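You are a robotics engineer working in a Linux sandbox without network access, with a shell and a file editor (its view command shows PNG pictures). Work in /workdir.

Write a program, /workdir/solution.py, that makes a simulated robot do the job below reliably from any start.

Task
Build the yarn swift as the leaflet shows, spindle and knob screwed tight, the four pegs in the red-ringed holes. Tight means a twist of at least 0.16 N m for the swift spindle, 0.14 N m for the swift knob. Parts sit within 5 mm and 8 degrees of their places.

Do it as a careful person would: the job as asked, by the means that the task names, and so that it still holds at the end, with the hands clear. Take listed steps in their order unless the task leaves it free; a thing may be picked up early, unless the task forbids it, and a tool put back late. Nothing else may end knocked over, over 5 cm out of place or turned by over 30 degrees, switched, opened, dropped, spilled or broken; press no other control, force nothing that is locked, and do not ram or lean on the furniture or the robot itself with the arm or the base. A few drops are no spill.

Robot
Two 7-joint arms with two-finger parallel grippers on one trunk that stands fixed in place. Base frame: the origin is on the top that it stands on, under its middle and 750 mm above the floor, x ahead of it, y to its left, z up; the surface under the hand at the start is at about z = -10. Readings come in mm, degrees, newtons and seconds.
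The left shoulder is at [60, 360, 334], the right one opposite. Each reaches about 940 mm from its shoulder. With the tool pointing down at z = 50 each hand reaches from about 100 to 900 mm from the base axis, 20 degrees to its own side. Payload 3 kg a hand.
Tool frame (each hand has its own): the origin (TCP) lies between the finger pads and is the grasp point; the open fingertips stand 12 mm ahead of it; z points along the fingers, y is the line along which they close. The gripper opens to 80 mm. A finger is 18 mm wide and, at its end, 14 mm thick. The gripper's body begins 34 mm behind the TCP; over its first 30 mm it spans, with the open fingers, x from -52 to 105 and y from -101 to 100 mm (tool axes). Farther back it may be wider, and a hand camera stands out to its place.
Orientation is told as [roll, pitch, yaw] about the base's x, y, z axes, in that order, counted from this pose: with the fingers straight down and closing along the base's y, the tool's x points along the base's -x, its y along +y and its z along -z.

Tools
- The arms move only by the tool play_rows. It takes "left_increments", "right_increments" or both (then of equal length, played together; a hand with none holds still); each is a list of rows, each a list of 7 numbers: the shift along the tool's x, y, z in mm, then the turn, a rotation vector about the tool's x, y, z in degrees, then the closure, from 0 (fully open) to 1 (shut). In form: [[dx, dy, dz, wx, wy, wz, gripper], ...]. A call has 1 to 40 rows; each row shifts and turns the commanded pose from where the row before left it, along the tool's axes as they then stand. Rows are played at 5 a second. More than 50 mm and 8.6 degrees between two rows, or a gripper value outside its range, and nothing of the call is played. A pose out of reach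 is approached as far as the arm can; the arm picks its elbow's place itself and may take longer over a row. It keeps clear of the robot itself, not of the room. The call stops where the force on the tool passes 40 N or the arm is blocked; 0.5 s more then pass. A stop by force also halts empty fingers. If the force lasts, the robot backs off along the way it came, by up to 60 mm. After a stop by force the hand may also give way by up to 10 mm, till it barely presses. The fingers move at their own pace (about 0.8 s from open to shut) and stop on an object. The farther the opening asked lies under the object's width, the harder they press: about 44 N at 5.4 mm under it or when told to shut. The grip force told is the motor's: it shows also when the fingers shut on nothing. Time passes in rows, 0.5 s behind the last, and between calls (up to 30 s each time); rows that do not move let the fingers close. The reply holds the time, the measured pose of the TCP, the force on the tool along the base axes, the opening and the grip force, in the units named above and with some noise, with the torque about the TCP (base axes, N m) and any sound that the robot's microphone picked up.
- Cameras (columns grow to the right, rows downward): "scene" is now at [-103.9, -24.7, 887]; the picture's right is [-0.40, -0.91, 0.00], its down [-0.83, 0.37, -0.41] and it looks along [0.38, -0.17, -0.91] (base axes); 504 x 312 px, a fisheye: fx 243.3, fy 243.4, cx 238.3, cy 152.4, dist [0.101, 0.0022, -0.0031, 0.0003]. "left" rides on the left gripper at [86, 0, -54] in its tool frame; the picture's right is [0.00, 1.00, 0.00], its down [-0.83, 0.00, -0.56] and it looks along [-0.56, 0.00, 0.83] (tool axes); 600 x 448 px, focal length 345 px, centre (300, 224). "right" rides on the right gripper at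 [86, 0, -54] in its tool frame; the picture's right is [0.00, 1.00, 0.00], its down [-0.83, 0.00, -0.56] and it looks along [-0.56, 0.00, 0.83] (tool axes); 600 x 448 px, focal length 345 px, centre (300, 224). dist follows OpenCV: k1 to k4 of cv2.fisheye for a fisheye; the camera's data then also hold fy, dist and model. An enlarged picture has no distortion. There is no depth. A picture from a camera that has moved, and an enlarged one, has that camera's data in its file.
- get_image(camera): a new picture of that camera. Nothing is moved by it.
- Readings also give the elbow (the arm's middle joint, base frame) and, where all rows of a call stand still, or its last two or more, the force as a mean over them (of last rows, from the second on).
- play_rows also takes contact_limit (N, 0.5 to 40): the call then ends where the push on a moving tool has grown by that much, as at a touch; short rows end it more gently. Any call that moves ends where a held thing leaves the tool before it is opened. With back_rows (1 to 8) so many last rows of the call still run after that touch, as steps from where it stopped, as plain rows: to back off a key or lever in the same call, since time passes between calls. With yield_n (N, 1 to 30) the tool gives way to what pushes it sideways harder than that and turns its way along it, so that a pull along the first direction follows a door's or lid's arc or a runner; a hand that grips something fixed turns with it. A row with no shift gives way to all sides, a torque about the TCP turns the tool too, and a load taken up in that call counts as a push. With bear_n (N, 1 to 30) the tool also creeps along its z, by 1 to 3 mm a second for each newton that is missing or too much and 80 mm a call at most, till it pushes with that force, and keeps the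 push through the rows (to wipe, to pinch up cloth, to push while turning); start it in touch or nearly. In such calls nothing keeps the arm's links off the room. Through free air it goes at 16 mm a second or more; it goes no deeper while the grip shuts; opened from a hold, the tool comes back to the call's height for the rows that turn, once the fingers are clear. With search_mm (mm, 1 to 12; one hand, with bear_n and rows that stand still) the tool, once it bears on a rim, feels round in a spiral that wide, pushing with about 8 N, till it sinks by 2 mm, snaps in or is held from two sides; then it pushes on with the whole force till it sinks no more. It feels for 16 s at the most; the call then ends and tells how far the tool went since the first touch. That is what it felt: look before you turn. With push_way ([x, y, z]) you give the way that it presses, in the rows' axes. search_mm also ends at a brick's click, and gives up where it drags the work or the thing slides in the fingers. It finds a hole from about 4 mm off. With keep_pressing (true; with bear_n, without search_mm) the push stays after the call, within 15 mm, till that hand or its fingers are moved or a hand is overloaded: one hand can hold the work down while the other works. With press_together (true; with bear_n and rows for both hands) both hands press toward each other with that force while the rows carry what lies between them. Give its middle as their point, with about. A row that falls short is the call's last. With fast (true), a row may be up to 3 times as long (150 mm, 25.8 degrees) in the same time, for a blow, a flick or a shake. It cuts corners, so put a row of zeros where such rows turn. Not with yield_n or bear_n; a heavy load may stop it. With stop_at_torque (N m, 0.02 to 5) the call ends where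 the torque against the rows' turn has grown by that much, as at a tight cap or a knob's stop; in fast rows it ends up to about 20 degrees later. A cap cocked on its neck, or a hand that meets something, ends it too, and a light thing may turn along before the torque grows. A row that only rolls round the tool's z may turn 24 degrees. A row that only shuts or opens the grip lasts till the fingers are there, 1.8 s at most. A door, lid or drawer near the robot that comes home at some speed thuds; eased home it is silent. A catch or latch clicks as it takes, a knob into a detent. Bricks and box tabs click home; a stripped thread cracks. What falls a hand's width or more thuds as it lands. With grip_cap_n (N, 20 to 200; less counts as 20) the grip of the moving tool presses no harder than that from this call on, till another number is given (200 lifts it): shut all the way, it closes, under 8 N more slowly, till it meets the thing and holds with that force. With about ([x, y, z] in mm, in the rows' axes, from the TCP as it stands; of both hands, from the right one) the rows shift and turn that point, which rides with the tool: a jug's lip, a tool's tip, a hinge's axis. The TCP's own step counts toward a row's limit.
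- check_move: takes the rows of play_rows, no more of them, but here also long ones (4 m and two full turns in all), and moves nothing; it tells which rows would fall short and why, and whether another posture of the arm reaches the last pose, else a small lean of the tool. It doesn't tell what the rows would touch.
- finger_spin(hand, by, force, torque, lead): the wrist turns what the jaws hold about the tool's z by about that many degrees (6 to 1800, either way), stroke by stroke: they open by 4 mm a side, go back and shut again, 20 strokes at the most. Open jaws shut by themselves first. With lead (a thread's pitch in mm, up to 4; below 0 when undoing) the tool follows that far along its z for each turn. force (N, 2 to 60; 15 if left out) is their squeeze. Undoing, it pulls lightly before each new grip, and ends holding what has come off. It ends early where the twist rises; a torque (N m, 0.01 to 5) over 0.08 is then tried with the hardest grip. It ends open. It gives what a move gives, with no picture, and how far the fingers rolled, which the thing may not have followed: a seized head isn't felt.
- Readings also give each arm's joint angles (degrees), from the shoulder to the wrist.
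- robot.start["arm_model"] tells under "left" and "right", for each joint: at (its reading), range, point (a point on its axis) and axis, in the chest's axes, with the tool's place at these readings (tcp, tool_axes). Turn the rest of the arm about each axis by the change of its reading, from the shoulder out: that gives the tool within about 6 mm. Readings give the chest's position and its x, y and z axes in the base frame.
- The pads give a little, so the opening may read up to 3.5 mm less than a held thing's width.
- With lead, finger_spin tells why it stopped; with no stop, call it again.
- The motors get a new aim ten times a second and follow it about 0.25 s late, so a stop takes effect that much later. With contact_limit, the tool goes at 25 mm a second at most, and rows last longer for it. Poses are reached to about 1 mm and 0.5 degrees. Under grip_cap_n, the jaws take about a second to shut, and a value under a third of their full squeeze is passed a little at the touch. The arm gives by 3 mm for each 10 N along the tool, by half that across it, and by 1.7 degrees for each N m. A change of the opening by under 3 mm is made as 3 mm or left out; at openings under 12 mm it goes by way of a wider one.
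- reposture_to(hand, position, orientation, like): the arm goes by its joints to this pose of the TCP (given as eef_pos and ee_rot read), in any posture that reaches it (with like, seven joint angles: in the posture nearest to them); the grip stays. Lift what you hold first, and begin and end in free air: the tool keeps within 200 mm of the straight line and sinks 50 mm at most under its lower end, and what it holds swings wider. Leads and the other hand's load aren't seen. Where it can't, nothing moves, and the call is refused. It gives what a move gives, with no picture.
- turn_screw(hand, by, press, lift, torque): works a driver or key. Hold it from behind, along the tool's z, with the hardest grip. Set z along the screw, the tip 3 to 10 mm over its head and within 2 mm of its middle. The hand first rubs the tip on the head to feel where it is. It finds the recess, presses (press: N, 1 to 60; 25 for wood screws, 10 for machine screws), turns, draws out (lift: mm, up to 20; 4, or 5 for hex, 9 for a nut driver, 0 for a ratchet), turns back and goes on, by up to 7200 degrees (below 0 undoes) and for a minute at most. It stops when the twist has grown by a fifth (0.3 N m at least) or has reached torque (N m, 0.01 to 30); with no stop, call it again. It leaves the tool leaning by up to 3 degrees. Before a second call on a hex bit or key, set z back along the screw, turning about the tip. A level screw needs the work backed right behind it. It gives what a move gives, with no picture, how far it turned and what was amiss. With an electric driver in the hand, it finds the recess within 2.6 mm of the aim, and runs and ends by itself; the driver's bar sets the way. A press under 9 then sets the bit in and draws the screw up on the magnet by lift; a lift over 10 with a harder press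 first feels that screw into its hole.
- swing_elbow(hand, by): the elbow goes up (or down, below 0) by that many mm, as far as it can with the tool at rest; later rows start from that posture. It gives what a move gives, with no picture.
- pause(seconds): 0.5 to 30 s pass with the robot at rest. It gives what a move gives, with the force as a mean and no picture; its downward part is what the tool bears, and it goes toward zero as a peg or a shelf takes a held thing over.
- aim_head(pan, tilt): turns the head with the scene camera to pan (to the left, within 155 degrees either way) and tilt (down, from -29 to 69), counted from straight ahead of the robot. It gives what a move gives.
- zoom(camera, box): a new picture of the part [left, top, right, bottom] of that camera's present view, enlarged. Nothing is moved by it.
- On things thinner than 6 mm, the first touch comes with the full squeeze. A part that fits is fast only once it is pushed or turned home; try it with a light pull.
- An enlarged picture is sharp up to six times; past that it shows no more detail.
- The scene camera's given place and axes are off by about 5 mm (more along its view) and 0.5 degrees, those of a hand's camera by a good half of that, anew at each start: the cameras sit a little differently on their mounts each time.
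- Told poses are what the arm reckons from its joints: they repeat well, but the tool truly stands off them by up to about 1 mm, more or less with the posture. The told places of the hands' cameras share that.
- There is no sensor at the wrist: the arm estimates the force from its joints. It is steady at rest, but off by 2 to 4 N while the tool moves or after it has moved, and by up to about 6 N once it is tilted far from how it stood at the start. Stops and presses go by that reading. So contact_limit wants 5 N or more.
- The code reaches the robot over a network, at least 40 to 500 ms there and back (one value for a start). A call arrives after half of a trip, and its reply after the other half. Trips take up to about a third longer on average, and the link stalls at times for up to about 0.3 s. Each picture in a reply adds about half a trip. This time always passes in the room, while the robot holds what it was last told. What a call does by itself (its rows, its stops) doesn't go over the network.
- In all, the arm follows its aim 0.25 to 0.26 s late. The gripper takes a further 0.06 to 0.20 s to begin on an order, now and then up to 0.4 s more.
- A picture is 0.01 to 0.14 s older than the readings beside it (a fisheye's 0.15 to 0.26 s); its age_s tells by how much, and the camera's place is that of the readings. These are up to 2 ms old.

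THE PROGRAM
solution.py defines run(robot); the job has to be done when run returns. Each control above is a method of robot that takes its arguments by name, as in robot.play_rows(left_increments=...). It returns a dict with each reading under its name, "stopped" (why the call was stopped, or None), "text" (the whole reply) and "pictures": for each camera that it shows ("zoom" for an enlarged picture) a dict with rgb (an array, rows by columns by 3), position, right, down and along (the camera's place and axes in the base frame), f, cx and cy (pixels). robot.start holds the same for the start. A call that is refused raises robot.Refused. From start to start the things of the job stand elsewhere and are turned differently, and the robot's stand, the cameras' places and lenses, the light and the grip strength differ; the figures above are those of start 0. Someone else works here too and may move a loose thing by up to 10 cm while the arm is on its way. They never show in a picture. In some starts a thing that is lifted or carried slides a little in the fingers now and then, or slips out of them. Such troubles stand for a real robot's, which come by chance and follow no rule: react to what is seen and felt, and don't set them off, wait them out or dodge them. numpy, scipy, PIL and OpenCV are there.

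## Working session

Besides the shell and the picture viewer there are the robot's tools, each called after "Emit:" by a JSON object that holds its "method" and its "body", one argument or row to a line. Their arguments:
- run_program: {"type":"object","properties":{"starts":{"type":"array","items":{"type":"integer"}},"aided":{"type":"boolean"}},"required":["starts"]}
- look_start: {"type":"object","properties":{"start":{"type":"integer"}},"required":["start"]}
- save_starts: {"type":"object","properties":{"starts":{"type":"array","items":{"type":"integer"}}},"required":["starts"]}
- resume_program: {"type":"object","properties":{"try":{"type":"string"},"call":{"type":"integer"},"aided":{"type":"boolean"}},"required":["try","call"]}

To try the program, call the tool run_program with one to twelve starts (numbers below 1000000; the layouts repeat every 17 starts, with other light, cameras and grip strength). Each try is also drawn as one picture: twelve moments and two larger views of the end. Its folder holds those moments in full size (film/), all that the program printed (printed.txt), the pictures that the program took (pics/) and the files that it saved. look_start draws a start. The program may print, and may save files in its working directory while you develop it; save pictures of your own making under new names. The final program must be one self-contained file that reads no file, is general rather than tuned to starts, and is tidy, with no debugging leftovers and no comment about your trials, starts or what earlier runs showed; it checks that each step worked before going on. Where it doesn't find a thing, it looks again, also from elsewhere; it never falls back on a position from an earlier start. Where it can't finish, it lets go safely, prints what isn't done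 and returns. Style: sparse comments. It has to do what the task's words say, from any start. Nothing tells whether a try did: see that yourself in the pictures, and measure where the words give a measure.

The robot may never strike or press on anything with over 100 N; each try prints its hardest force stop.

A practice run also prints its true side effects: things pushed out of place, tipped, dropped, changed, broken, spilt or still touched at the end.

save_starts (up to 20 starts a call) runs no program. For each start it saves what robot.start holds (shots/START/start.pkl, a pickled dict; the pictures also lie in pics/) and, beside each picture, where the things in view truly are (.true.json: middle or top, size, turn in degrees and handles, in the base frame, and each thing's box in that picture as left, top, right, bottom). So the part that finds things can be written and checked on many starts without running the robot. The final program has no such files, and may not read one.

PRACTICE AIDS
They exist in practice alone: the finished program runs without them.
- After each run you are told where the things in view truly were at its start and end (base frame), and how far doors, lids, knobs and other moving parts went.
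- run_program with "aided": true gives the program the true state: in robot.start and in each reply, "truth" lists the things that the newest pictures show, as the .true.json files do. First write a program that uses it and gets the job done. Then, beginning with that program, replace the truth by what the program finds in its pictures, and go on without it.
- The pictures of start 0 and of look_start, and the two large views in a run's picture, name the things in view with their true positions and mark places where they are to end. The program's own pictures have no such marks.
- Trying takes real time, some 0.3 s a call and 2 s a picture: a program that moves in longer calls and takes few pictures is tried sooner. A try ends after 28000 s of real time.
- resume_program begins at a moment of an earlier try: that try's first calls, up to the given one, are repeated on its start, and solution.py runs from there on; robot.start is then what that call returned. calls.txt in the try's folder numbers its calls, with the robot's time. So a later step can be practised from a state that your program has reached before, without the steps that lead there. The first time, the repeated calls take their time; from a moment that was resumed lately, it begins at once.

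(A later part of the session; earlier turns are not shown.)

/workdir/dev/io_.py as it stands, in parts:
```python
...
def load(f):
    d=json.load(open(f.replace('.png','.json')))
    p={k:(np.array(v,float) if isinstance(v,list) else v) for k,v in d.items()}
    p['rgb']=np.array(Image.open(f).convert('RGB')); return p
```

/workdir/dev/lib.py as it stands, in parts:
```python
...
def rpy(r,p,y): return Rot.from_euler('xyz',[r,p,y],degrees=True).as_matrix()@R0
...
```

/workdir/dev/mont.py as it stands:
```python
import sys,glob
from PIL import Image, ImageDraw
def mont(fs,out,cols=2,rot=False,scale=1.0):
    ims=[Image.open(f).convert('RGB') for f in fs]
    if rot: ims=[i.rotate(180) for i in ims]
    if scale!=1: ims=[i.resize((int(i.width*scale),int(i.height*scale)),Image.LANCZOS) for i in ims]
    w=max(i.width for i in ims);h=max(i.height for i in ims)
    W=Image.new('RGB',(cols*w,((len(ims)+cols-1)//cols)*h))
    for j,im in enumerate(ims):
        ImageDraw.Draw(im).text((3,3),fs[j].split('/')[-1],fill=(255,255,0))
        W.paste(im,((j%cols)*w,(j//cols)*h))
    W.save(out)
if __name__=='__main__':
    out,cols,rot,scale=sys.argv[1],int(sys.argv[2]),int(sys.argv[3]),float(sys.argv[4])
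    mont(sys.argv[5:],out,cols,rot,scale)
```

Emit:
{"method": "resume_program", "body": {
  "try": "runs/015_start12",
  "call": 172,
  "aided": true
}}

```text
start 12: the program crashed; ended at 421 s after 36 calls; force stops 1, the hardest at 50 N; side effects: none; picture: runs/017_start12/film.png
truly, at the start (base frame, mm): limestone swift foot middle [311.0, 92.0, 28.0], turned -90.0 degrees; brass washer middle [360.0, -97.0, 18.0], turned -81.0 degrees; dark swift arm middle [322.0, 238.0, 3.0], turned -6.0 degrees; pale swift arm middle [544.0, 365.0, 3.0], turned 4.0 degrees; skein peg middle [239.0, -98.0, 56.0], turned -122.0 degrees; skein peg middle [211.0, -141.0, 56.0], turned -122.0 degrees; skein peg middle [184.0, -184.0, 56.0], turned -122.0 degrees; skein peg middle [156.0, -228.0, 56.0], turned -122.0 degrees; swift spindle middle [464.0, -186.0, 10.0], turned 93.0 degrees; swift knob middle [539.0, 61.0, 10.0], turned -107.0 degrees; leaflet middle [740.0, -190.0, 118.0], turned -91.0 degrees; washer block middle [360.0, -97.0, 8.0], turned -81.0 degrees
truly, at the end (base frame, mm): limestone swift foot middle [313.0, 92.0, 28.0], turned -93.0 degrees; brass washer middle [313.0, 92.0, 138.0], turned -82.0 degrees; dark swift arm middle [313.0, 91.0, 152.0], turned -45.0 degrees; pale swift arm middle [313.0, 91.0, 152.0], turned 45.0 degrees; skein peg middle [412.0, 193.0, 206.0], turned -123.0 degrees; skein peg middle [414.0, -210.0, 51.0], turned -124.0 degrees; skein peg middle [182.0, -185.0, 56.0], turned -122.0 degrees; skein peg middle [155.0, -228.0, 56.0], turned -122.0 degrees; swift spindle middle [313.0, 92.0, 113.0], turned 22.0 degrees; swift knob middle [313.0, 92.0, 184.0], turned -64.0 degrees; peg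 block middle [196.0, -163.0, 3.0], turned -122.0 degrees; washer block middle [360.0, -98.0, 8.0], turned -81.0 degrees
pull [238.9, -94.8, 109.6] F [-2.2, -4.1, 38.4] 16.6 ([238.0, -97.0, 56.0], -122.0, 1, [-3.0, 116.0]) (44.0, 5) stops so far: 2, the hardest at 55 N
touch0.0 [412.1, 198.0, 250.6] F [0.0, 0.1, 2.1] 16.6 ([413.0, 194.0, 198.0], -123.0, 3, [138.0, 258.0]) (45.0, 4) stops so far: 2, the hardest at 55 N | stopped in row 10 (right hand): the force on the tool changed
search [414.9, 200.3, 248.8] F [-0.6, 1.1, 5.1] 16.6 ([414.0, 195.0, 196.0], -123.0, 3, [136.0, 257.0]) (45.0, 5) the right tool went since the first touch: [2.7, 2.3, -1.6] | stops so far: 2, the hardest at 55 N
done [414.7, 200.4, 324.5] F [0.1, 0.7, -0.4] 35.6 ([412.0, 193.0, 206.0], -123.0, 4, [146.0, 267.0]) (45.0, 0) stops so far: 2, the hardest at 55 N
pull [211.1, -141.1, 98.3] F [-0.3, 0.6, -0.5] 13.2 ([210.0, -142.0, 66.0], -124.0, 1, [7.0, 126.0]) (45.0, 0) stops so far: 2, the hardest at 55 N
touch1.5 [414.7, -208.2, 235.0] F [-0.3, -0.3, -0.8] 13.2 ([412.0, 193.0, 206.0], -123.0, 4, [146.0, 267.0]) (45.0, 0) stops so far: 2, the hardest at 55 N
done [414.3, -208.8, 314.9] F [-0.1, 0.1, -0.3] 36.2 ([412.0, 193.0, 206.0], -123.0, 4, [146.0, 267.0]) (45.0, 0) stops so far: 2, the hardest at 55 N
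Traceback (most recent call last):
  File "solution.py", line 15, in run
    line(b,h,w+UP*8,R,step=2,still=2); show('pull'); line(b,h,w+UP*250,R)
    ~~~~^^^^^^^^^^^^^^^^^^^^^^^^^^^^^
  File "/workdir/dev/lib.py", line 81, in line
    return b.call('play_rows',**{h+'_increments':rows},**k)
           ~~~~~~^^^^^^^^^^^^^^^^^^^^^^^^^^^^^^^^^^^^^^^^^^
  File "/workdir/dev/lib.py", line 11, in call
    r=getattr(s.r,name)(**k)
Refused: the rows must be a list of 1 to 40 entries
```

```bash
cd /workdir; d=$(ls -d runs/*|tail -1); head -5 $d/printed.txt; z=($(ls $d/pics/*right.png $d/pics/*zoom.png | sort | tail -3)); python3 dev/mont.py /tmp/m0.png 3 1 .9 ${z[@]}
```

```text
pull [238.9, -94.8, 109.6] F [-2.2, -4.1, 38.4] 16.6 ([238.0, -97.0, 56.0], -122.0, 1, [-3.0, 116.0]) (44.0, 5) stops so far: 2, the hardest at 55 N
touch0.0 [412.1, 198.0, 250.6] F [0.0, 0.1, 2.1] 16.6 ([413.0, 194.0, 198.0], -123.0, 3, [138.0, 258.0]) (45.0, 4) stops so far: 2, the hardest at 55 N | stopped in row 10 (right hand): the force on the tool changed
search [414.9, 200.3, 248.8] F [-0.6, 1.1, 5.1] 16.6 ([414.0, 195.0, 196.0], -123.0, 3, [136.0, 257.0]) (45.0, 5) the right tool went since the first touch: [2.7, 2.3, -1.6] | stops so far: 2, the hardest at 55 N
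done [414.7, 200.4, 324.5] F [0.1, 0.7, -0.4] 35.6 ([412.0, 193.0, 206.0], -123.0, 4, [146.0, 267.0]) (45.0, 0) stops so far: 2, the hardest at 55 N
pull [211.1, -141.1, 98.3] F [-0.3, 0.6, -0.5] 13.2 ([210.0, -142.0, 66.0], -124.0, 1, [7.0, 126.0]) (45.0, 0) stops so far: 2, the hardest at 55 N
```

View /tmp/m0.png

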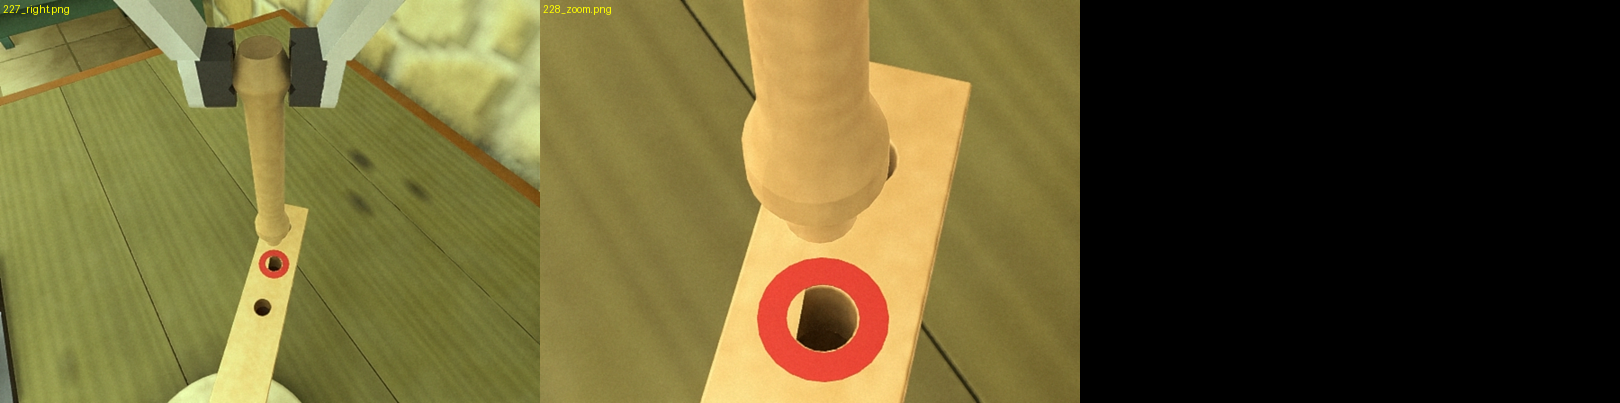

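```bash
cd /workdir; python3 -c "
import sys,pickle,glob; sys.path.insert(0,'dev')
from lib import *
for h in ('left','right'):
    o=[]
    for f in glob.glob('shots/*/start.pkl'):
        s=pickle.load(open(f,'rb')); p=s['pictures'][h]; R=rpy(*s[h+'_ee_rot'])
        A=np.array([p['right'],p['down'],p['along']])@R
        o.append([*(R.T@(p['position']-s[h+'_eef_pos'])),*A[2],A[0,2],p['f']])
    o=np.array(o); print(h,o.mean(0).round(4),o.std(0).round(4))
"
python3 - <<'EOF'
from PIL import Image
im=Image.open('/workdir/runs/008_start12/pics/029_zoom.png')
W=Image.new('RGB',(1500,500))
for j,(f,box) in enumerate([('shots/3/pics/000_left.png',(60,290,210,440)),('shots/5/pics/000_right.png',(390,290,540,440)),('runs/005_start11/pics/017_right.png',(220,300,370,448))]):
    W.paste(Image.open('/workdir/'+f).crop(box).resize((500,500),Image.BICUBIC),(j*500,0))
W.save('/tmp/m0.png')
EOF
```

```text
left [ 8.58303e+01  2.00000e-03 -5.52717e+01 -5.62300e-01  0.00000e+00
  8.26900e-01  1.00000e-04  3.44600e+02] [0.1694 0.1363 0.1927 0.0007 0.0012 0.0005 0.0011 0.    ]
right [ 8.56088e+01 -8.08400e-01 -5.45913e+01 -5.62200e-01 -1.00000e-04
  8.27000e-01  0.00000e+00  3.44600e+02] [0.1468 0.1605 0.1531 0.0007 0.0011 0.0005 0.0009 0.    ]
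```

View /tmp/m0.png

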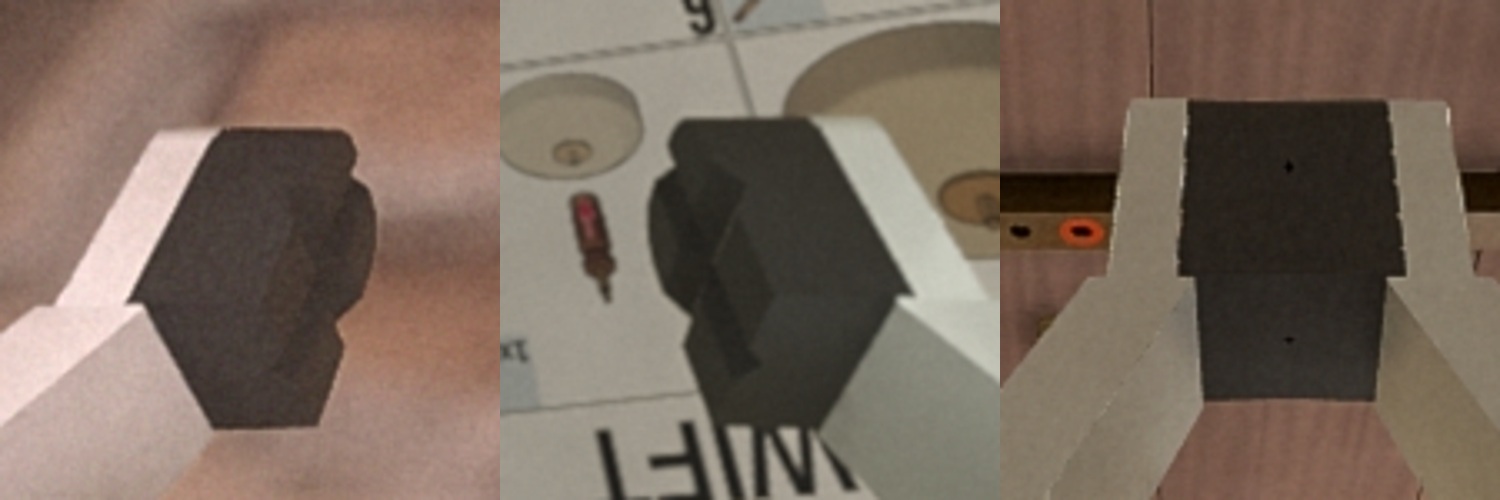

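```bash
cd /workdir; ls; ls dev runs | head -80; cat dev/kin.py; cat dev/lib.py
```

```text
dev
pics
runs
shots
solution.py
start0
dev:
__pycache__
io_.py
kin.py
lib.py
mont.py
topview.py

runs:
002_start11
003_start11
004_start11
005_start11
007_start12
008_start12
009_start12
010_start12
011_start12
012_start12
013_start12
014_start12
015_start12
016_start12
017_start12
import numpy as np
from scipy.spatial.transform import Rotation as Rot
SIDE={'left':1,'right':-1}
LO=np.array([-164,-99,-164,6,-164,-33,-209.]);HI=np.array([164,99,164,174,164,179,119.])
def shoulder(h): return np.array([60.,360.*SIDE[h],334.])
def turn(v,axis,deg):
    a=np.radians(deg)[...,None]
    return v*np.cos(a)+np.cross(axis,v)*np.sin(a)+axis*(axis*v).sum(-1,keepdims=True)*(1-np.cos(a))
def mirror(h): return np.array([-1,1,-1,1,-1,1,-1.]) if h=='left' else np.ones(7)
def fk(h,q):
    q=np.atleast_2d(q)*mirror(h); n=len(q)
    Z=np.tile([0,0,1.],(n,1)); a2=turn(np.tile([0,1.,0],(n,1)),Z,q[:,0])
    u=turn(Z,a2,q[:,1]); a4=turn(a2,u,q[:,2]); f=turn(u,a4,q[:,3]); a6=turn(a4,f,q[:,4]); z=turn(f,a6,q[:,5])
    y=turn(a6,z,q[:,6]); x=np.cross(y,z)
    S=shoulder(h)+0*Z; E=S+316*u+82.5*np.cross(a4,u); W=E+384*f-82.5*np.cross(a4,f); K=W-88*np.cross(a6,z)
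    return dict(S=S,E=E,W=W,K=K,p=K+207*z,R=np.stack([x,y,z],-1),a2=a2,u=u,a4=a4,f=f,a6=a6)
def signed(a,b,axis): return np.degrees(np.arctan2((np.cross(a,b)*axis).sum(-1),(a*b).sum(-1)))
def ik(h,p,R,step=1.0):
    m7=mirror(h)[6]
    q7=np.arange(LO[6],HI[6],step)*m7; q7=np.tile(q7,2); sg=np.repeat([1,-1],len(q7)//2)
    x,y,z=R.T; c,s=np.cos(np.radians(q7))[:,None],np.sin(np.radians(q7))[:,None]
    x6=c*x-s*y; a6=s*x+c*y
    V=p-207*z+88*x6-shoulder(h)
    A,B=316*384-82.5**2,700*82.5
    with np.errstate(invalid='ignore'):
        q4=np.arctan2(B,A)+np.arccos(((V*V).sum(1)-316**2-384**2-2*82.5**2)/2/np.hypot(A,B))
        c4,s4=np.cos(q4)[:,None],np.sin(q4)[:,None]
        vf=316*c4+82.5*s4+384; vz=V@z; vx=-(V*x6).sum(1)
        q6=np.arctan2(vx,vz)+sg*np.arccos(vf[:,0]/np.hypot(vx,vz))
    f=np.cos(q6)[:,None]*z-np.sin(q6)[:,None]*x6
    m=(V-vf*f)/(82.5*c4-316*s4-82.5); a4=np.cross(f,m); u=c4*f-s4*m
    out=[]
    for b in (1,-1):
        q1=np.arctan2(b*u[:,1],b*u[:,0]); a2=np.stack([-np.sin(q1),np.cos(q1),0*q1],1)
        out.append(np.stack([np.degrees(q1),b*np.degrees(np.arccos(np.clip(u[:,2],-1,1))),signed(a2,a4,u),np.degrees(q4),signed(a4,a6,f),(np.degrees(q6)+90)%360-90,q7],1))
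    q=np.vstack(out)*mirror(h)
    return q[((q>LO)&(q<HI)).all(1)]
if __name__=='__main__':
    import pickle,time
    from lib import rpy
    for i in range(0,17,2):
        s=pickle.load(open(f'/workdir/shots/{i}/start.pkl','rb'))
        for h in SIDE:
            q=np.array(s['arm_model'][h]['at']); k=fk(h,q)
            t=time.time(); Q=ik(h,k['p'][0],k['R'][0]); t=time.time()-t
            kk=fk(h,Q)
            print(i,h,np.round(k['p'][0]-s[h+'_eef_pos'],1),np.round(k['E'][0]-s[h+'_elbow'],1),np.abs(k['R'][0]-rpy(*s[h+'_ee_rot'])).max().round(4),len(Q),np.abs(kk['p']-k['p']).max().round(6),np.abs(Q-q).max(1).min().round(1),round(t*1e3,1))
import numpy as np, cv2
from scipy.spatial.transform import Rotation as Rot
R0=np.diag([-1.,1.,-1.])
def rpy(r,p,y): return Rot.from_euler('xyz',[r,p,y],degrees=True).as_matrix()@R0
def to_rpy(R): return Rot.from_matrix(R@R0).as_euler('xyz',degrees=True)
class Bot:
    def __init__(s,robot):
        s.r=robot; s.last=robot.start; s.grip={'left':0.,'right':0.}
        for h in s.grip: s.grip[h]=float(np.clip(1-s.last[h+'_finger_gap']/80,0,1))
    def call(s,name,**k):
        r=getattr(s.r,name)(**k)
        if 'left_eef_pos' in r: s.last=r
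        return r
    def pos(s,h): return np.array(s.last[h+'_eef_pos'],float)
    def rot(s,h): return rpy(*s.last[h+'_ee_rot'])
    def rows(s,p0,Ra,p1,Rb,g,step=40,ang=8,n=None):
        rv=Rot.from_matrix(Ra.T@Rb).as_rotvec(degrees=True)
        d=np.array(p1,float)-p0
        if n is None: n=max(1,int(np.ceil(max(np.linalg.norm(d)/step,np.linalg.norm(rv)/ang))))
        out=[];R=Ra
        for i in range(n):
            out.append([*map(float,R.T@d/n),*map(float,rv/n),float(g)])
            R=R@Rot.from_rotvec(rv/n,degrees=True).as_matrix()
        return out
    def move(s,h,p=None,R=None,g=None,step=40,ang=8,**k):
        p0,Ra=s.pos(h),s.rot(h)
        if p is None:p=p0
        if R is None:R=Ra
        if g is not None: s.grip[h]=g
        rows=s.rows(p0,Ra,p,R,s.grip[h],step,ang)
        while rows:
            r=s.call('play_rows',**{h+'_increments':rows[:40]},**k); rows=rows[40:]
            if r['stopped']: break
        print('move',h,np.round(p,1),'->',s.pos(h),r[h+'_ee_rot'],r['stopped'],'F',r[h+'_wrist_force'],'gap',r[h+'_finger_gap'])
        return r
def project(pic,P):
    d=np.asarray(P,float)-pic['position']
    x,y,z=d@pic['right'],d@pic['down'],d@pic['along']
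    if pic.get('model')=='fisheye':
        r=np.hypot(x,y); th=np.arctan2(r,z); k=pic['dist']
        td=th*(1+k[0]*th**2+k[1]*th**4+k[2]*th**6+k[3]*th**8)
        sc=td/np.maximum(r,1e-9)
        return np.stack([pic['cx']+pic['f']*x*sc,pic['cy']+pic['fy']*y*sc],-1)
    return np.stack([pic['cx']+pic['f']*x/z,pic['cy']+pic['f']*y/z],-1)
CAM=np.array([86.,0,-54]); ALONG=np.array([-.5615,0,.8275])
def look_pose(target,dist,yaw=0,pitch=0):
    R=rpy(0,pitch,yaw)
    return np.array(target,float)-R@ALONG*dist-R@CAM,R
from kin import *
def short(r):
    return ' | '.join(l for l in r['text'].split('\n') if not l.startswith(('left_','right_','chest','head','time')) and 'joints allow' not in l)
def go(b,h,p,R):
    Q=ik(h,np.array(p,float),R,.5); q0=np.array(b.last[h+'_joint angles'])
    if not len(Q): print('no ik',p); return None
    c=np.abs(Q[:,2])+np.abs(Q[:,4])*.5+.1*np.abs(Q-q0).sum(1)+np.abs(Q[:,0])*.3+5*np.maximum(0,8-np.minimum(Q-LO,HI-Q)).sum(1)
    q=Q[c.argmin()]
    try: r=b.call('reposture_to',hand=h,position=[float(v) for v in p],orientation=[float(v) for v in to_rpy(R)],like=[float(v) for v in q])
    except b.r.Refused as e: print('refused',np.round(p),e); return None
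    return r
def zoom_at(b,h,P,half):
    p,R=b.pos(h),b.rot(h)
    pic=dict(position=p+R@CAM,right=R[:,1],down=R@np.array([-.8275,0,-.5615]),along=R@ALONG,f=344.6,cx=300,cy=224)
    u,v=project(pic,P); hh=half*448/600
    u=np.clip(u,half,600-half); v=np.clip(v,hh,448-hh)
    return b.call('zoom',camera=h,box=[int(u-half),int(v-hh),int(u+half),int(v+hh)])
def frame(z,x):
    z=np.array(z,float)/np.linalg.norm(z); x=np.array(x,float); x=x-z*(x@z); x/=np.linalg.norm(x)
    return np.stack([x,np.cross(z,x),z],1)
def az(d): return np.array([np.cos(np.radians(d)),np.sin(np.radians(d)),0.])
UP=np.array([0,0,1.])
def tr(b,name,r=None):
    r=r or b.last
    return [(t['centre'],t['yaw'],t['tilt'],t['foot_top_z']) for t in r['truth'] if name in t['name']]
def st(b,h,tag=''):
    r=b.last
    print(tag,'t',r['time'],r[h+'_eef_pos'],r[h+'_ee_rot'],'F',r[h+'_wrist_force'],'T',r[h+'_torque'],'gap',r[h+'_finger_gap'],r[h+'_gripper_force'],'|',short(r))
def line(b,h,p=None,R=None,g=None,step=25,ang=6,still=0,**k):
    p0,Ra=b.pos(h),b.rot(h)
    if g is not None: b.grip[h]=g
    rows=b.rows(p0,Ra,p0 if p is None else p,Ra if R is None else R,b.grip[h],step,ang)+[[0,0,0,0,0,0,b.grip[h]]]*still
    return b.call('play_rows',**{h+'_increments':rows},**k)
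def grip(b,h,g,**k):
    b.grip[h]=g
    return b.call('play_rows',**{h+'_increments':[[0,0,0,0,0,0,g]]*2},**k)
def hold(b,h,n,**k):
    return b.call('play_rows',**{h+'_increments':[[0,0,0,0,0,0,b.grip[h]]]*n},**k)
```

View /workdir/start0/pics/000_scene.png

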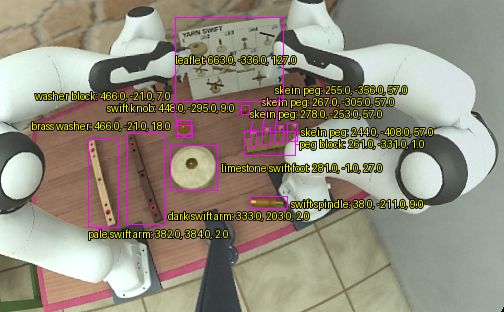

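```bash
cd /workdir; cat dev/io_.py dev/mont.py dev/topview.py; cat solution.py; ls shots/0 shots/0/pics; cat shots/0/pics/000_scene.true.json | head -c 2500; ls runs/008_start12/pics runs/004_start11/pics
```

```text
import json,numpy as np
from PIL import Image
def load(f):
    d=json.load(open(f.replace('.png','.json')))
    p={k:(np.array(v,float) if isinstance(v,list) else v) for k,v in d.items()}
    p['rgb']=np.array(Image.open(f).convert('RGB')); return p
import sys,glob
from PIL import Image, ImageDraw
def mont(fs,out,cols=2,rot=False,scale=1.0):
    ims=[Image.open(f).convert('RGB') for f in fs]
    if rot: ims=[i.rotate(180) for i in ims]
    if scale!=1: ims=[i.resize((int(i.width*scale),int(i.height*scale)),Image.LANCZOS) for i in ims]
    w=max(i.width for i in ims);h=max(i.height for i in ims)
    W=Image.new('RGB',(cols*w,((len(ims)+cols-1)//cols)*h))
    for j,im in enumerate(ims):
        ImageDraw.Draw(im).text((3,3),fs[j].split('/')[-1],fill=(255,255,0))
        W.paste(im,((j%cols)*w,(j//cols)*h))
    W.save(out)
if __name__=='__main__':
    out,cols,rot,scale=sys.argv[1],int(sys.argv[2]),int(sys.argv[3]),float(sys.argv[4])
    mont(sys.argv[5:],out,cols,rot,scale)
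import sys; sys.path.insert(0,'/workdir/dev')
from lib import *
import pickle,json
from PIL import Image
tiles=[]
for i in [0,1,2,3,6,7,11,14,12]:
    s=pickle.load(open(f'shots/{i}/start.pkl','rb'))
    d=json.load(open(f'shots/{i}/pics/000_scene.true.json'))
    z=d['things'][0]['foot_top_z'][0]
    xs=np.arange(1000,-400,-4.);ys=np.arange(1000,-1000,-4.)
    P=np.stack(np.broadcast_arrays(xs[:,None],ys[None,:],z),-1)
    uv=project(s['pictures']['scene'],P).astype(np.float32)
    im=cv2.remap(s['pictures']['scene']['rgb'],uv[...,0],uv[...,1],cv2.INTER_CUBIC)
    for x in range(-200,1000,200): cv2.line(im,(0,(1000-x)//4),(8,(1000-x)//4),(255,255,0) if x else (255,0,0),1)
    for x in range(-200,1000,200):
        for y in range(-800,1000,200): cv2.circle(im,((1000-y)//4,(1000-x)//4),1,(0,255,255) if x and y else (255,0,0),-1)
    cv2.putText(im,str(i),(10,20),0,.6,(0,0,255),2)
    tiles.append(im)
Image.fromarray(np.vstack([np.hstack(tiles[k*3:k*3+3]) for k in range(3)])).save('/tmp/m0.png')
import sys; sys.path.insert(0,'/workdir/dev')
from lib import *
def run(robot):
    r=robot.pause(seconds=.5); robot.start=r
    b=Bot(robot); L,h='left','right'; s=389/380
    def peg(): return sorted(tr(b,'skein'),key=lambda e:np.linalg.norm(np.array(e[0])+UP*40-b.pos(h)))[0]
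    def show(tag=''):
        r=b.last; print(tag,r[h+'_eef_pos'],'F',r[h+'_wrist_force'],r[h+'_finger_gap'],peg(),tr(b,'pale')[0][1:3],short(r).replace('stops so far: 1, the hardest at 55 N','')[:100])
    b.call('get_image',camera='scene')
    pin=np.array([312,93,163.])
    pegs=[(239,-98),(211,-141),(184,-184),(156,-228)]
    for k,(xy,a,off) in enumerate(zip(pegs,(45,-45,135,225),(0,1.5,2.5,3.5))):
        R=rpy(0,0,58); w=np.array([*xy,116-26.])
        go(b,h,w+UP*250,R); grip(b,h,.55); line(b,h,w,R,still=2); grip(b,h,1)
        line(b,h,w+UP*8,R,step=2,still=2); show('pull'); line(b,h,w+UP*250,R)
        b.call('get_image',camera='scene')
        hole=pin+az(a+(0 if k==0 else tr(b,'pale')[0][1]-45))*140*s
        go(b,h,hole+UP*150,R); 
        if k==0: b.call('get_image',camera=h); zoom_at(b,h,hole+UP*40,70)
        line(b,h,hole+UP*100,R,still=2); c=np.array(peg()[0]); q=b.pos(h); q[:2]+=hole[:2]-c[:2]; q+=az(a+90)*off; line(b,h,q,R,still=2)
        line(b,h,q-UP*28,R,step=2,contact_limit=6); show('touch%.1f'%off)
        if b.pos(h)[2]>hole[2]+82:
            hold(b,h,3,bear_n=6,search_mm=5); show('search')
        grip(b,h,.55); line(b,h,b.pos(h)+UP*80); show('done')
    b.call('get_image',camera=h)
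    print(tr(b,'skein'),tr(b,'arm'),tr(b,'foot'))
shots/0:
pics
start.pkl

shots/0/pics:
000_left.json
000_left.png
000_left.true.json
000_right.json
000_right.png
000_right.true.json
000_scene.json
000_scene.png
000_scene.true.json
{"time_s": 0.0, "things": [{"name": "limestone swift foot", "centre": [281.0, -1.0, 27.0], "size": [180.0, 180.0, 74.0], "yaw": 4.0, "tilt": 0, "foot_top_z": [-10.0, 64.0], "box": [170, 145, 217, 190]}, {"name": "brass washer", "centre": [466.0, -21.0, 18.0], "size": [59.0, 59.0, 4.0], "yaw": -75.0, "tilt": 0, "foot_top_z": [16.0, 20.0], "box": [177, 120, 191, 134]}, {"name": "dark swift arm", "centre": [333.0, 203.0, 2.0], "size": [403.0, 32.0, 23.0], "yaw": 3.0, "tilt": 0, "foot_top_z": [-10.0, 14.0], "box": [127, 133, 164, 224]}, {"name": "pale swift arm", "centre": [382.0, 384.0, 2.0], "size": [403.0, 32.0, 23.0], "yaw": 4.0, "tilt": 0, "foot_top_z": [-10.0, 14.0], "box": [88, 139, 118, 227]}, {"name": "skein peg", "centre": [278.0, -253.0, 57.0], "size": [20.0, 20.0, 123.0], "yaw": -102.0, "tilt": 0, "foot_top_z": [-4.0, 119.0], "box": [250, 130, 256, 146]}, {"name": "skein peg", "centre": [267.0, -305.0, 57.0], "size": [20.0, 20.0, 123.0], "yaw": -102.0, "tilt": 0, "foot_top_z": [-4.0, 119.0], "box": [262, 127, 270, 144]}, {"name": "skein peg", "centre": [255.0, -356.0, 57.0], "size": [20.0, 20.0, 123.0], "yaw": -102.0, "tilt": 0, "foot_top_z": [-4.0, 119.0], "box": [275, 125, 283, 142]}, {"name": "skein peg", "centre": [244.0, -408.0, 57.0], "size": [20.0, 20.0, 123.0], "yaw": -102.0, "tilt": 0, "foot_top_z": [-4.0, 119.0], "box": [287, 123, 297, 141]}, {"name": "swift spindle", "centre": [38.0, -211.0, 9.0], "size": [38.0, 38.0, 133.0], "yaw": 63.0, "tilt": 90, "foot_top_z": [-10.0, 28.0], "box": [250, 196, 287, 208]}, {"name": "swift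 knob", "centre": [448.0, -295.0, 9.0], "size": [34.0, 34.0, 38.0], "yaw": 8.0, "tilt": 0, "foot_top_z": [-10.0, 28.0], "box": [241, 105, 249, 114]}, {"name": "washer block", "centre": [466.0, -21.0, 7.0], "size": [68.0, 68.0, 34.0], "yaw": -75.0, "tilt": 0, "foot_top_z": [-10.0, 24.0], "box": [177, 125, 192, 137]}, {"name": "peg block", "centre": [261.0, -331.0, 1.0], "size": [212.0, 64.0, 22.0], "yaw": -102.0, "tilt": 0, "foot_top_z": [-10.0, 13.0], "box": [244, 131, 295, 155]}, {"name": "leaflet", "centre": [663.0, -336.0, 127.0], "size": [433.0, 199.0, 274.0], "yaw": -100.0, "tilt": 0, "foot_top_z": [-10.0, 264.0], "box": [175, 17, 283, 101]}]}runs/004_start11/pics:
000_left.json
000_left.png
000_right.json
000_right.png
000_scene.json
000_scene.png
003_right.json
003_right.png
004_zoom.json
004_zoom.png
006_zoom.json
006_zoom.png
008_right.json
008_right.png
009_zoom.json
009_zoom.png
012_right.json
012_right.png
013_zoom.json
013_zoom.png
015_right.json
015_right.png
016_zoom.json
016_zoom.png
019_right.json
019_right.png
020_zoom.json
020_zoom.png
024_left.json
024_left.png
025_zoom.json
025_zoom.png
027_left.json
027_left.png
028_zoom.json
028_zoom.png
030_left.json
030_left.png
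032_zoom.json
032_zoom.png
034_left.json
034_left.png
035_zoom.json
035_zoom.png

runs/008_start12/pics:
000_left.json
000_left.png
000_right.json
000_right.png
000_scene.json
000_scene.png
003_zoom.json
003_zoom.png
007_zoom.json
007_zoom.png
009_zoom.json
009_zoom.png
012_zoom.json
012_zoom.png
014_zoom.json
014_zoom.png
016_zoom.json
016_zoom.png
018_zoom.json
018_zoom.png
022_zoom.json
022_zoom.png
025_zoom.json
025_zoom.png
027_zoom.json
027_zoom.png
029_zoom.json
029_zoom.png
031_zoom.json
031_zoom.png
034_zoom.json
034_zoom.png
```

```bash
cd /workdir; python3 - <<'E'
import json,glob,numpy as np
for i in range(17):
    T={}
    for j in [i]+[k for k in (17,28,34,45,51,62) if k%17==i]:
        for f in glob.glob(f'shots/{j}/pics/*.true.json'):
            d=json.load(open(f))
            d=d if isinstance(d,list) else d.get('things',d)
            for t in d:
                T[(t['name'],tuple(np.round(t['centre'])))]=t
    s=''
    for (n,c),t in sorted(T.items()):
        s+=f"{n.replace('swift ','').replace('skein ','').replace('limestone ','')}({c[0]:.0f},{c[1]:.0f}" + (f",y{t['yaw']:.0f}" if any(k in n for k in('arm','spindle','leaflet','block')) and 'washer' not in n else '')+') '
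    print(i,s)
E
```

```text
0 brass washer(466,-21) dark arm(333,203,y3) leaflet(663,-336,y-100) foot(281,-1) pale arm(382,384,y4) pale arm(383,384,y3) peg block(261,-331,y-102) peg(244,-408) peg(255,-357) peg(255,-356) peg(267,-305) peg(278,-253) knob(448,-295) spindle(38,-211,y63) washer block(466,-21) 
1 brass washer(413,108) dark arm(335,427,y13) leaflet(658,146,y-82) foot(408,264) pale arm(185,520,y0) peg(141,-7) peg(145,-53) peg(148,-100) peg(152,-146) knob(234,188) spindle(387,-139,y60) washer block(413,108) 
2 brass washer(178,-97) dark arm(410,174,y-40) leaflet(289,-413,y-124) foot(361,22) pale arm(429,383,y169) peg(-37,-234) peg(-2,-200) peg(34,-165) peg(69,-130) knob(129,-208) spindle(165,43,y-135) washer block(178,-97) 
3 brass washer(272,-65) dark arm(319,285,y-174) leaflet(671,-177,y-104) foot(357,127) pale arm(368,454,y175) peg(90,-72) peg(116,-111) peg(141,-150) peg(167,-189) knob(281,-147) spindle(382,-141,y-79) 
4 brass washer(432,9) dark arm(354,406,y173) leaflet(688,-143,y-78) foot(198,162) pale arm(479,548,y-177) peg block(271,-101,y-85) peg(264,-20) peg(268,-74) peg(273,-128) peg(278,-182) knob(188,-2) spindle(405,-155,y-107) washer block(432,9) 
5 brass washer(450,87) dark arm(333,411,y5) leaflet(664,66,y-79) foot(386,263) pale arm(383,562,y20) peg(122,-111) peg(135,-61) peg(147,-11) peg(160,39) knob(241,192) spindle(438,-66,y91) washer block(450,87) 
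6 brass washer(385,-436) dark arm(359,-64,y8) leaflet(721,-360,y-81) foot(259,-221) pale arm(251,56,y-167) peg block(241,-593,y-119) peg(229,-615) peg(253,-572) peg(277,-528) knob(448,-554) spindle(453,-250,y175) washer block(385,-436) 
7 brass washer(440,65) dark arm(420,254,y-4) leaflet(626,-53,y-81) foot(171,53) pale arm(405,406,y22) peg block(205,-230,y-96) peg(196,-308) peg(202,-256) peg(208,-204) peg(214,-151) knob(442,-262) spindle(440,-122,y-88) washer block(440,65) 
8 brass washer(365,-145) dark arm(374,189,y-7) leaflet(624,-361,y-90) foot(325,18) pale arm(494,312,y10) peg block(253,-338,y-101) peg(238,-413) peg(248,-363) peg(257,-313) peg(267,-263) knob(86,-188) spindle(424,-254,y-167) washer block(365,-145) 
9 brass washer(394,-140) dark arm(530,217,y-1) leaflet(629,-290,y-87) foot(505,81) pale arm(444,388,y20) peg(168,-295) peg(169,-246) peg(170,-197) peg(172,-148) knob(231,125) spindle(245,-28,y0) washer block(394,-140) 
10 brass washer(485,-2) dark arm(416,453,y-8) foot(225,212) pale arm(446,313,y-6) peg(156,-175) peg(161,-125) peg(165,-74) peg(169,-24) knob(337,-8) spindle(441,158,y68) washer block(485,-2) 
11 brass washer(340,24) dark arm(334,345,y0) leaflet(655,-86,y-91) foot(168,168) pale arm(320,481,y177) pale arm(320,482,y177) peg block(211,-75,y-84) peg(203,0) peg(208,-50) peg(213,-101) peg(213,-100) peg(218,-151) knob(108,-147) spindle(427,103,y-100) spindle(428,103,y-100) washer block(340,24) 
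12 brass washer(360,-97) dark arm(322,238,y-6) leaflet(740,-190,y-91) foot(311,92) pale arm(544,365,y4) peg(156,-228) peg(184,-184) peg(211,-141) peg(239,-98) knob(539,61) spindle(464,-186,y93) washer block(360,-97) 
13 brass washer(400,4) dark arm(443,288,y-3) leaflet(571,-220,y-90) foot(387,166) pale arm(467,454,y24) peg block(314,-259,y-111) peg(289,-324) peg(305,-280) peg(322,-237) peg(338,-193) knob(291,-112) spindle(239,91,y-132) washer block(400,4) 
14 brass washer(364,-263) dark arm(358,92,y4) leaflet(668,-418,y-89) foot(408,-63) pale arm(194,163,y179) peg block(233,-359,y-68) peg(205,-288) peg(224,-336) knob(122,-64) spindle(470,-256,y-135) washer block(364,-263) 
15 brass washer(350,65) dark arm(373,382,y5) leaflet(621,-176,y-72) foot(357,243) pale arm(295,516,y-179) peg(147,-7) peg(157,-58) peg(167,-108) peg(176,-159) knob(196,253) spindle(361,-59,y-107) washer block(350,65) 
16 brass washer(272,-21) dark arm(367,294,y-179) leaflet(705,-119,y-102) foot(351,133) pale arm(455,378,y-11) peg block(294,-220,y-66) peg(264,-152) peg(284,-197) peg(304,-243) peg(324,-288) knob(500,80) spindle(497,-72,y-52) washer block(272,-21) 
```

```bash
cd /workdir; python3 dev/mont.py /tmp/m1.png 4 0 0.7 runs/008_start12/pics/0{03,07,09,12,14,16,18,22,25,27,29,31}_zoom.png
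```

```text
(no output)
```

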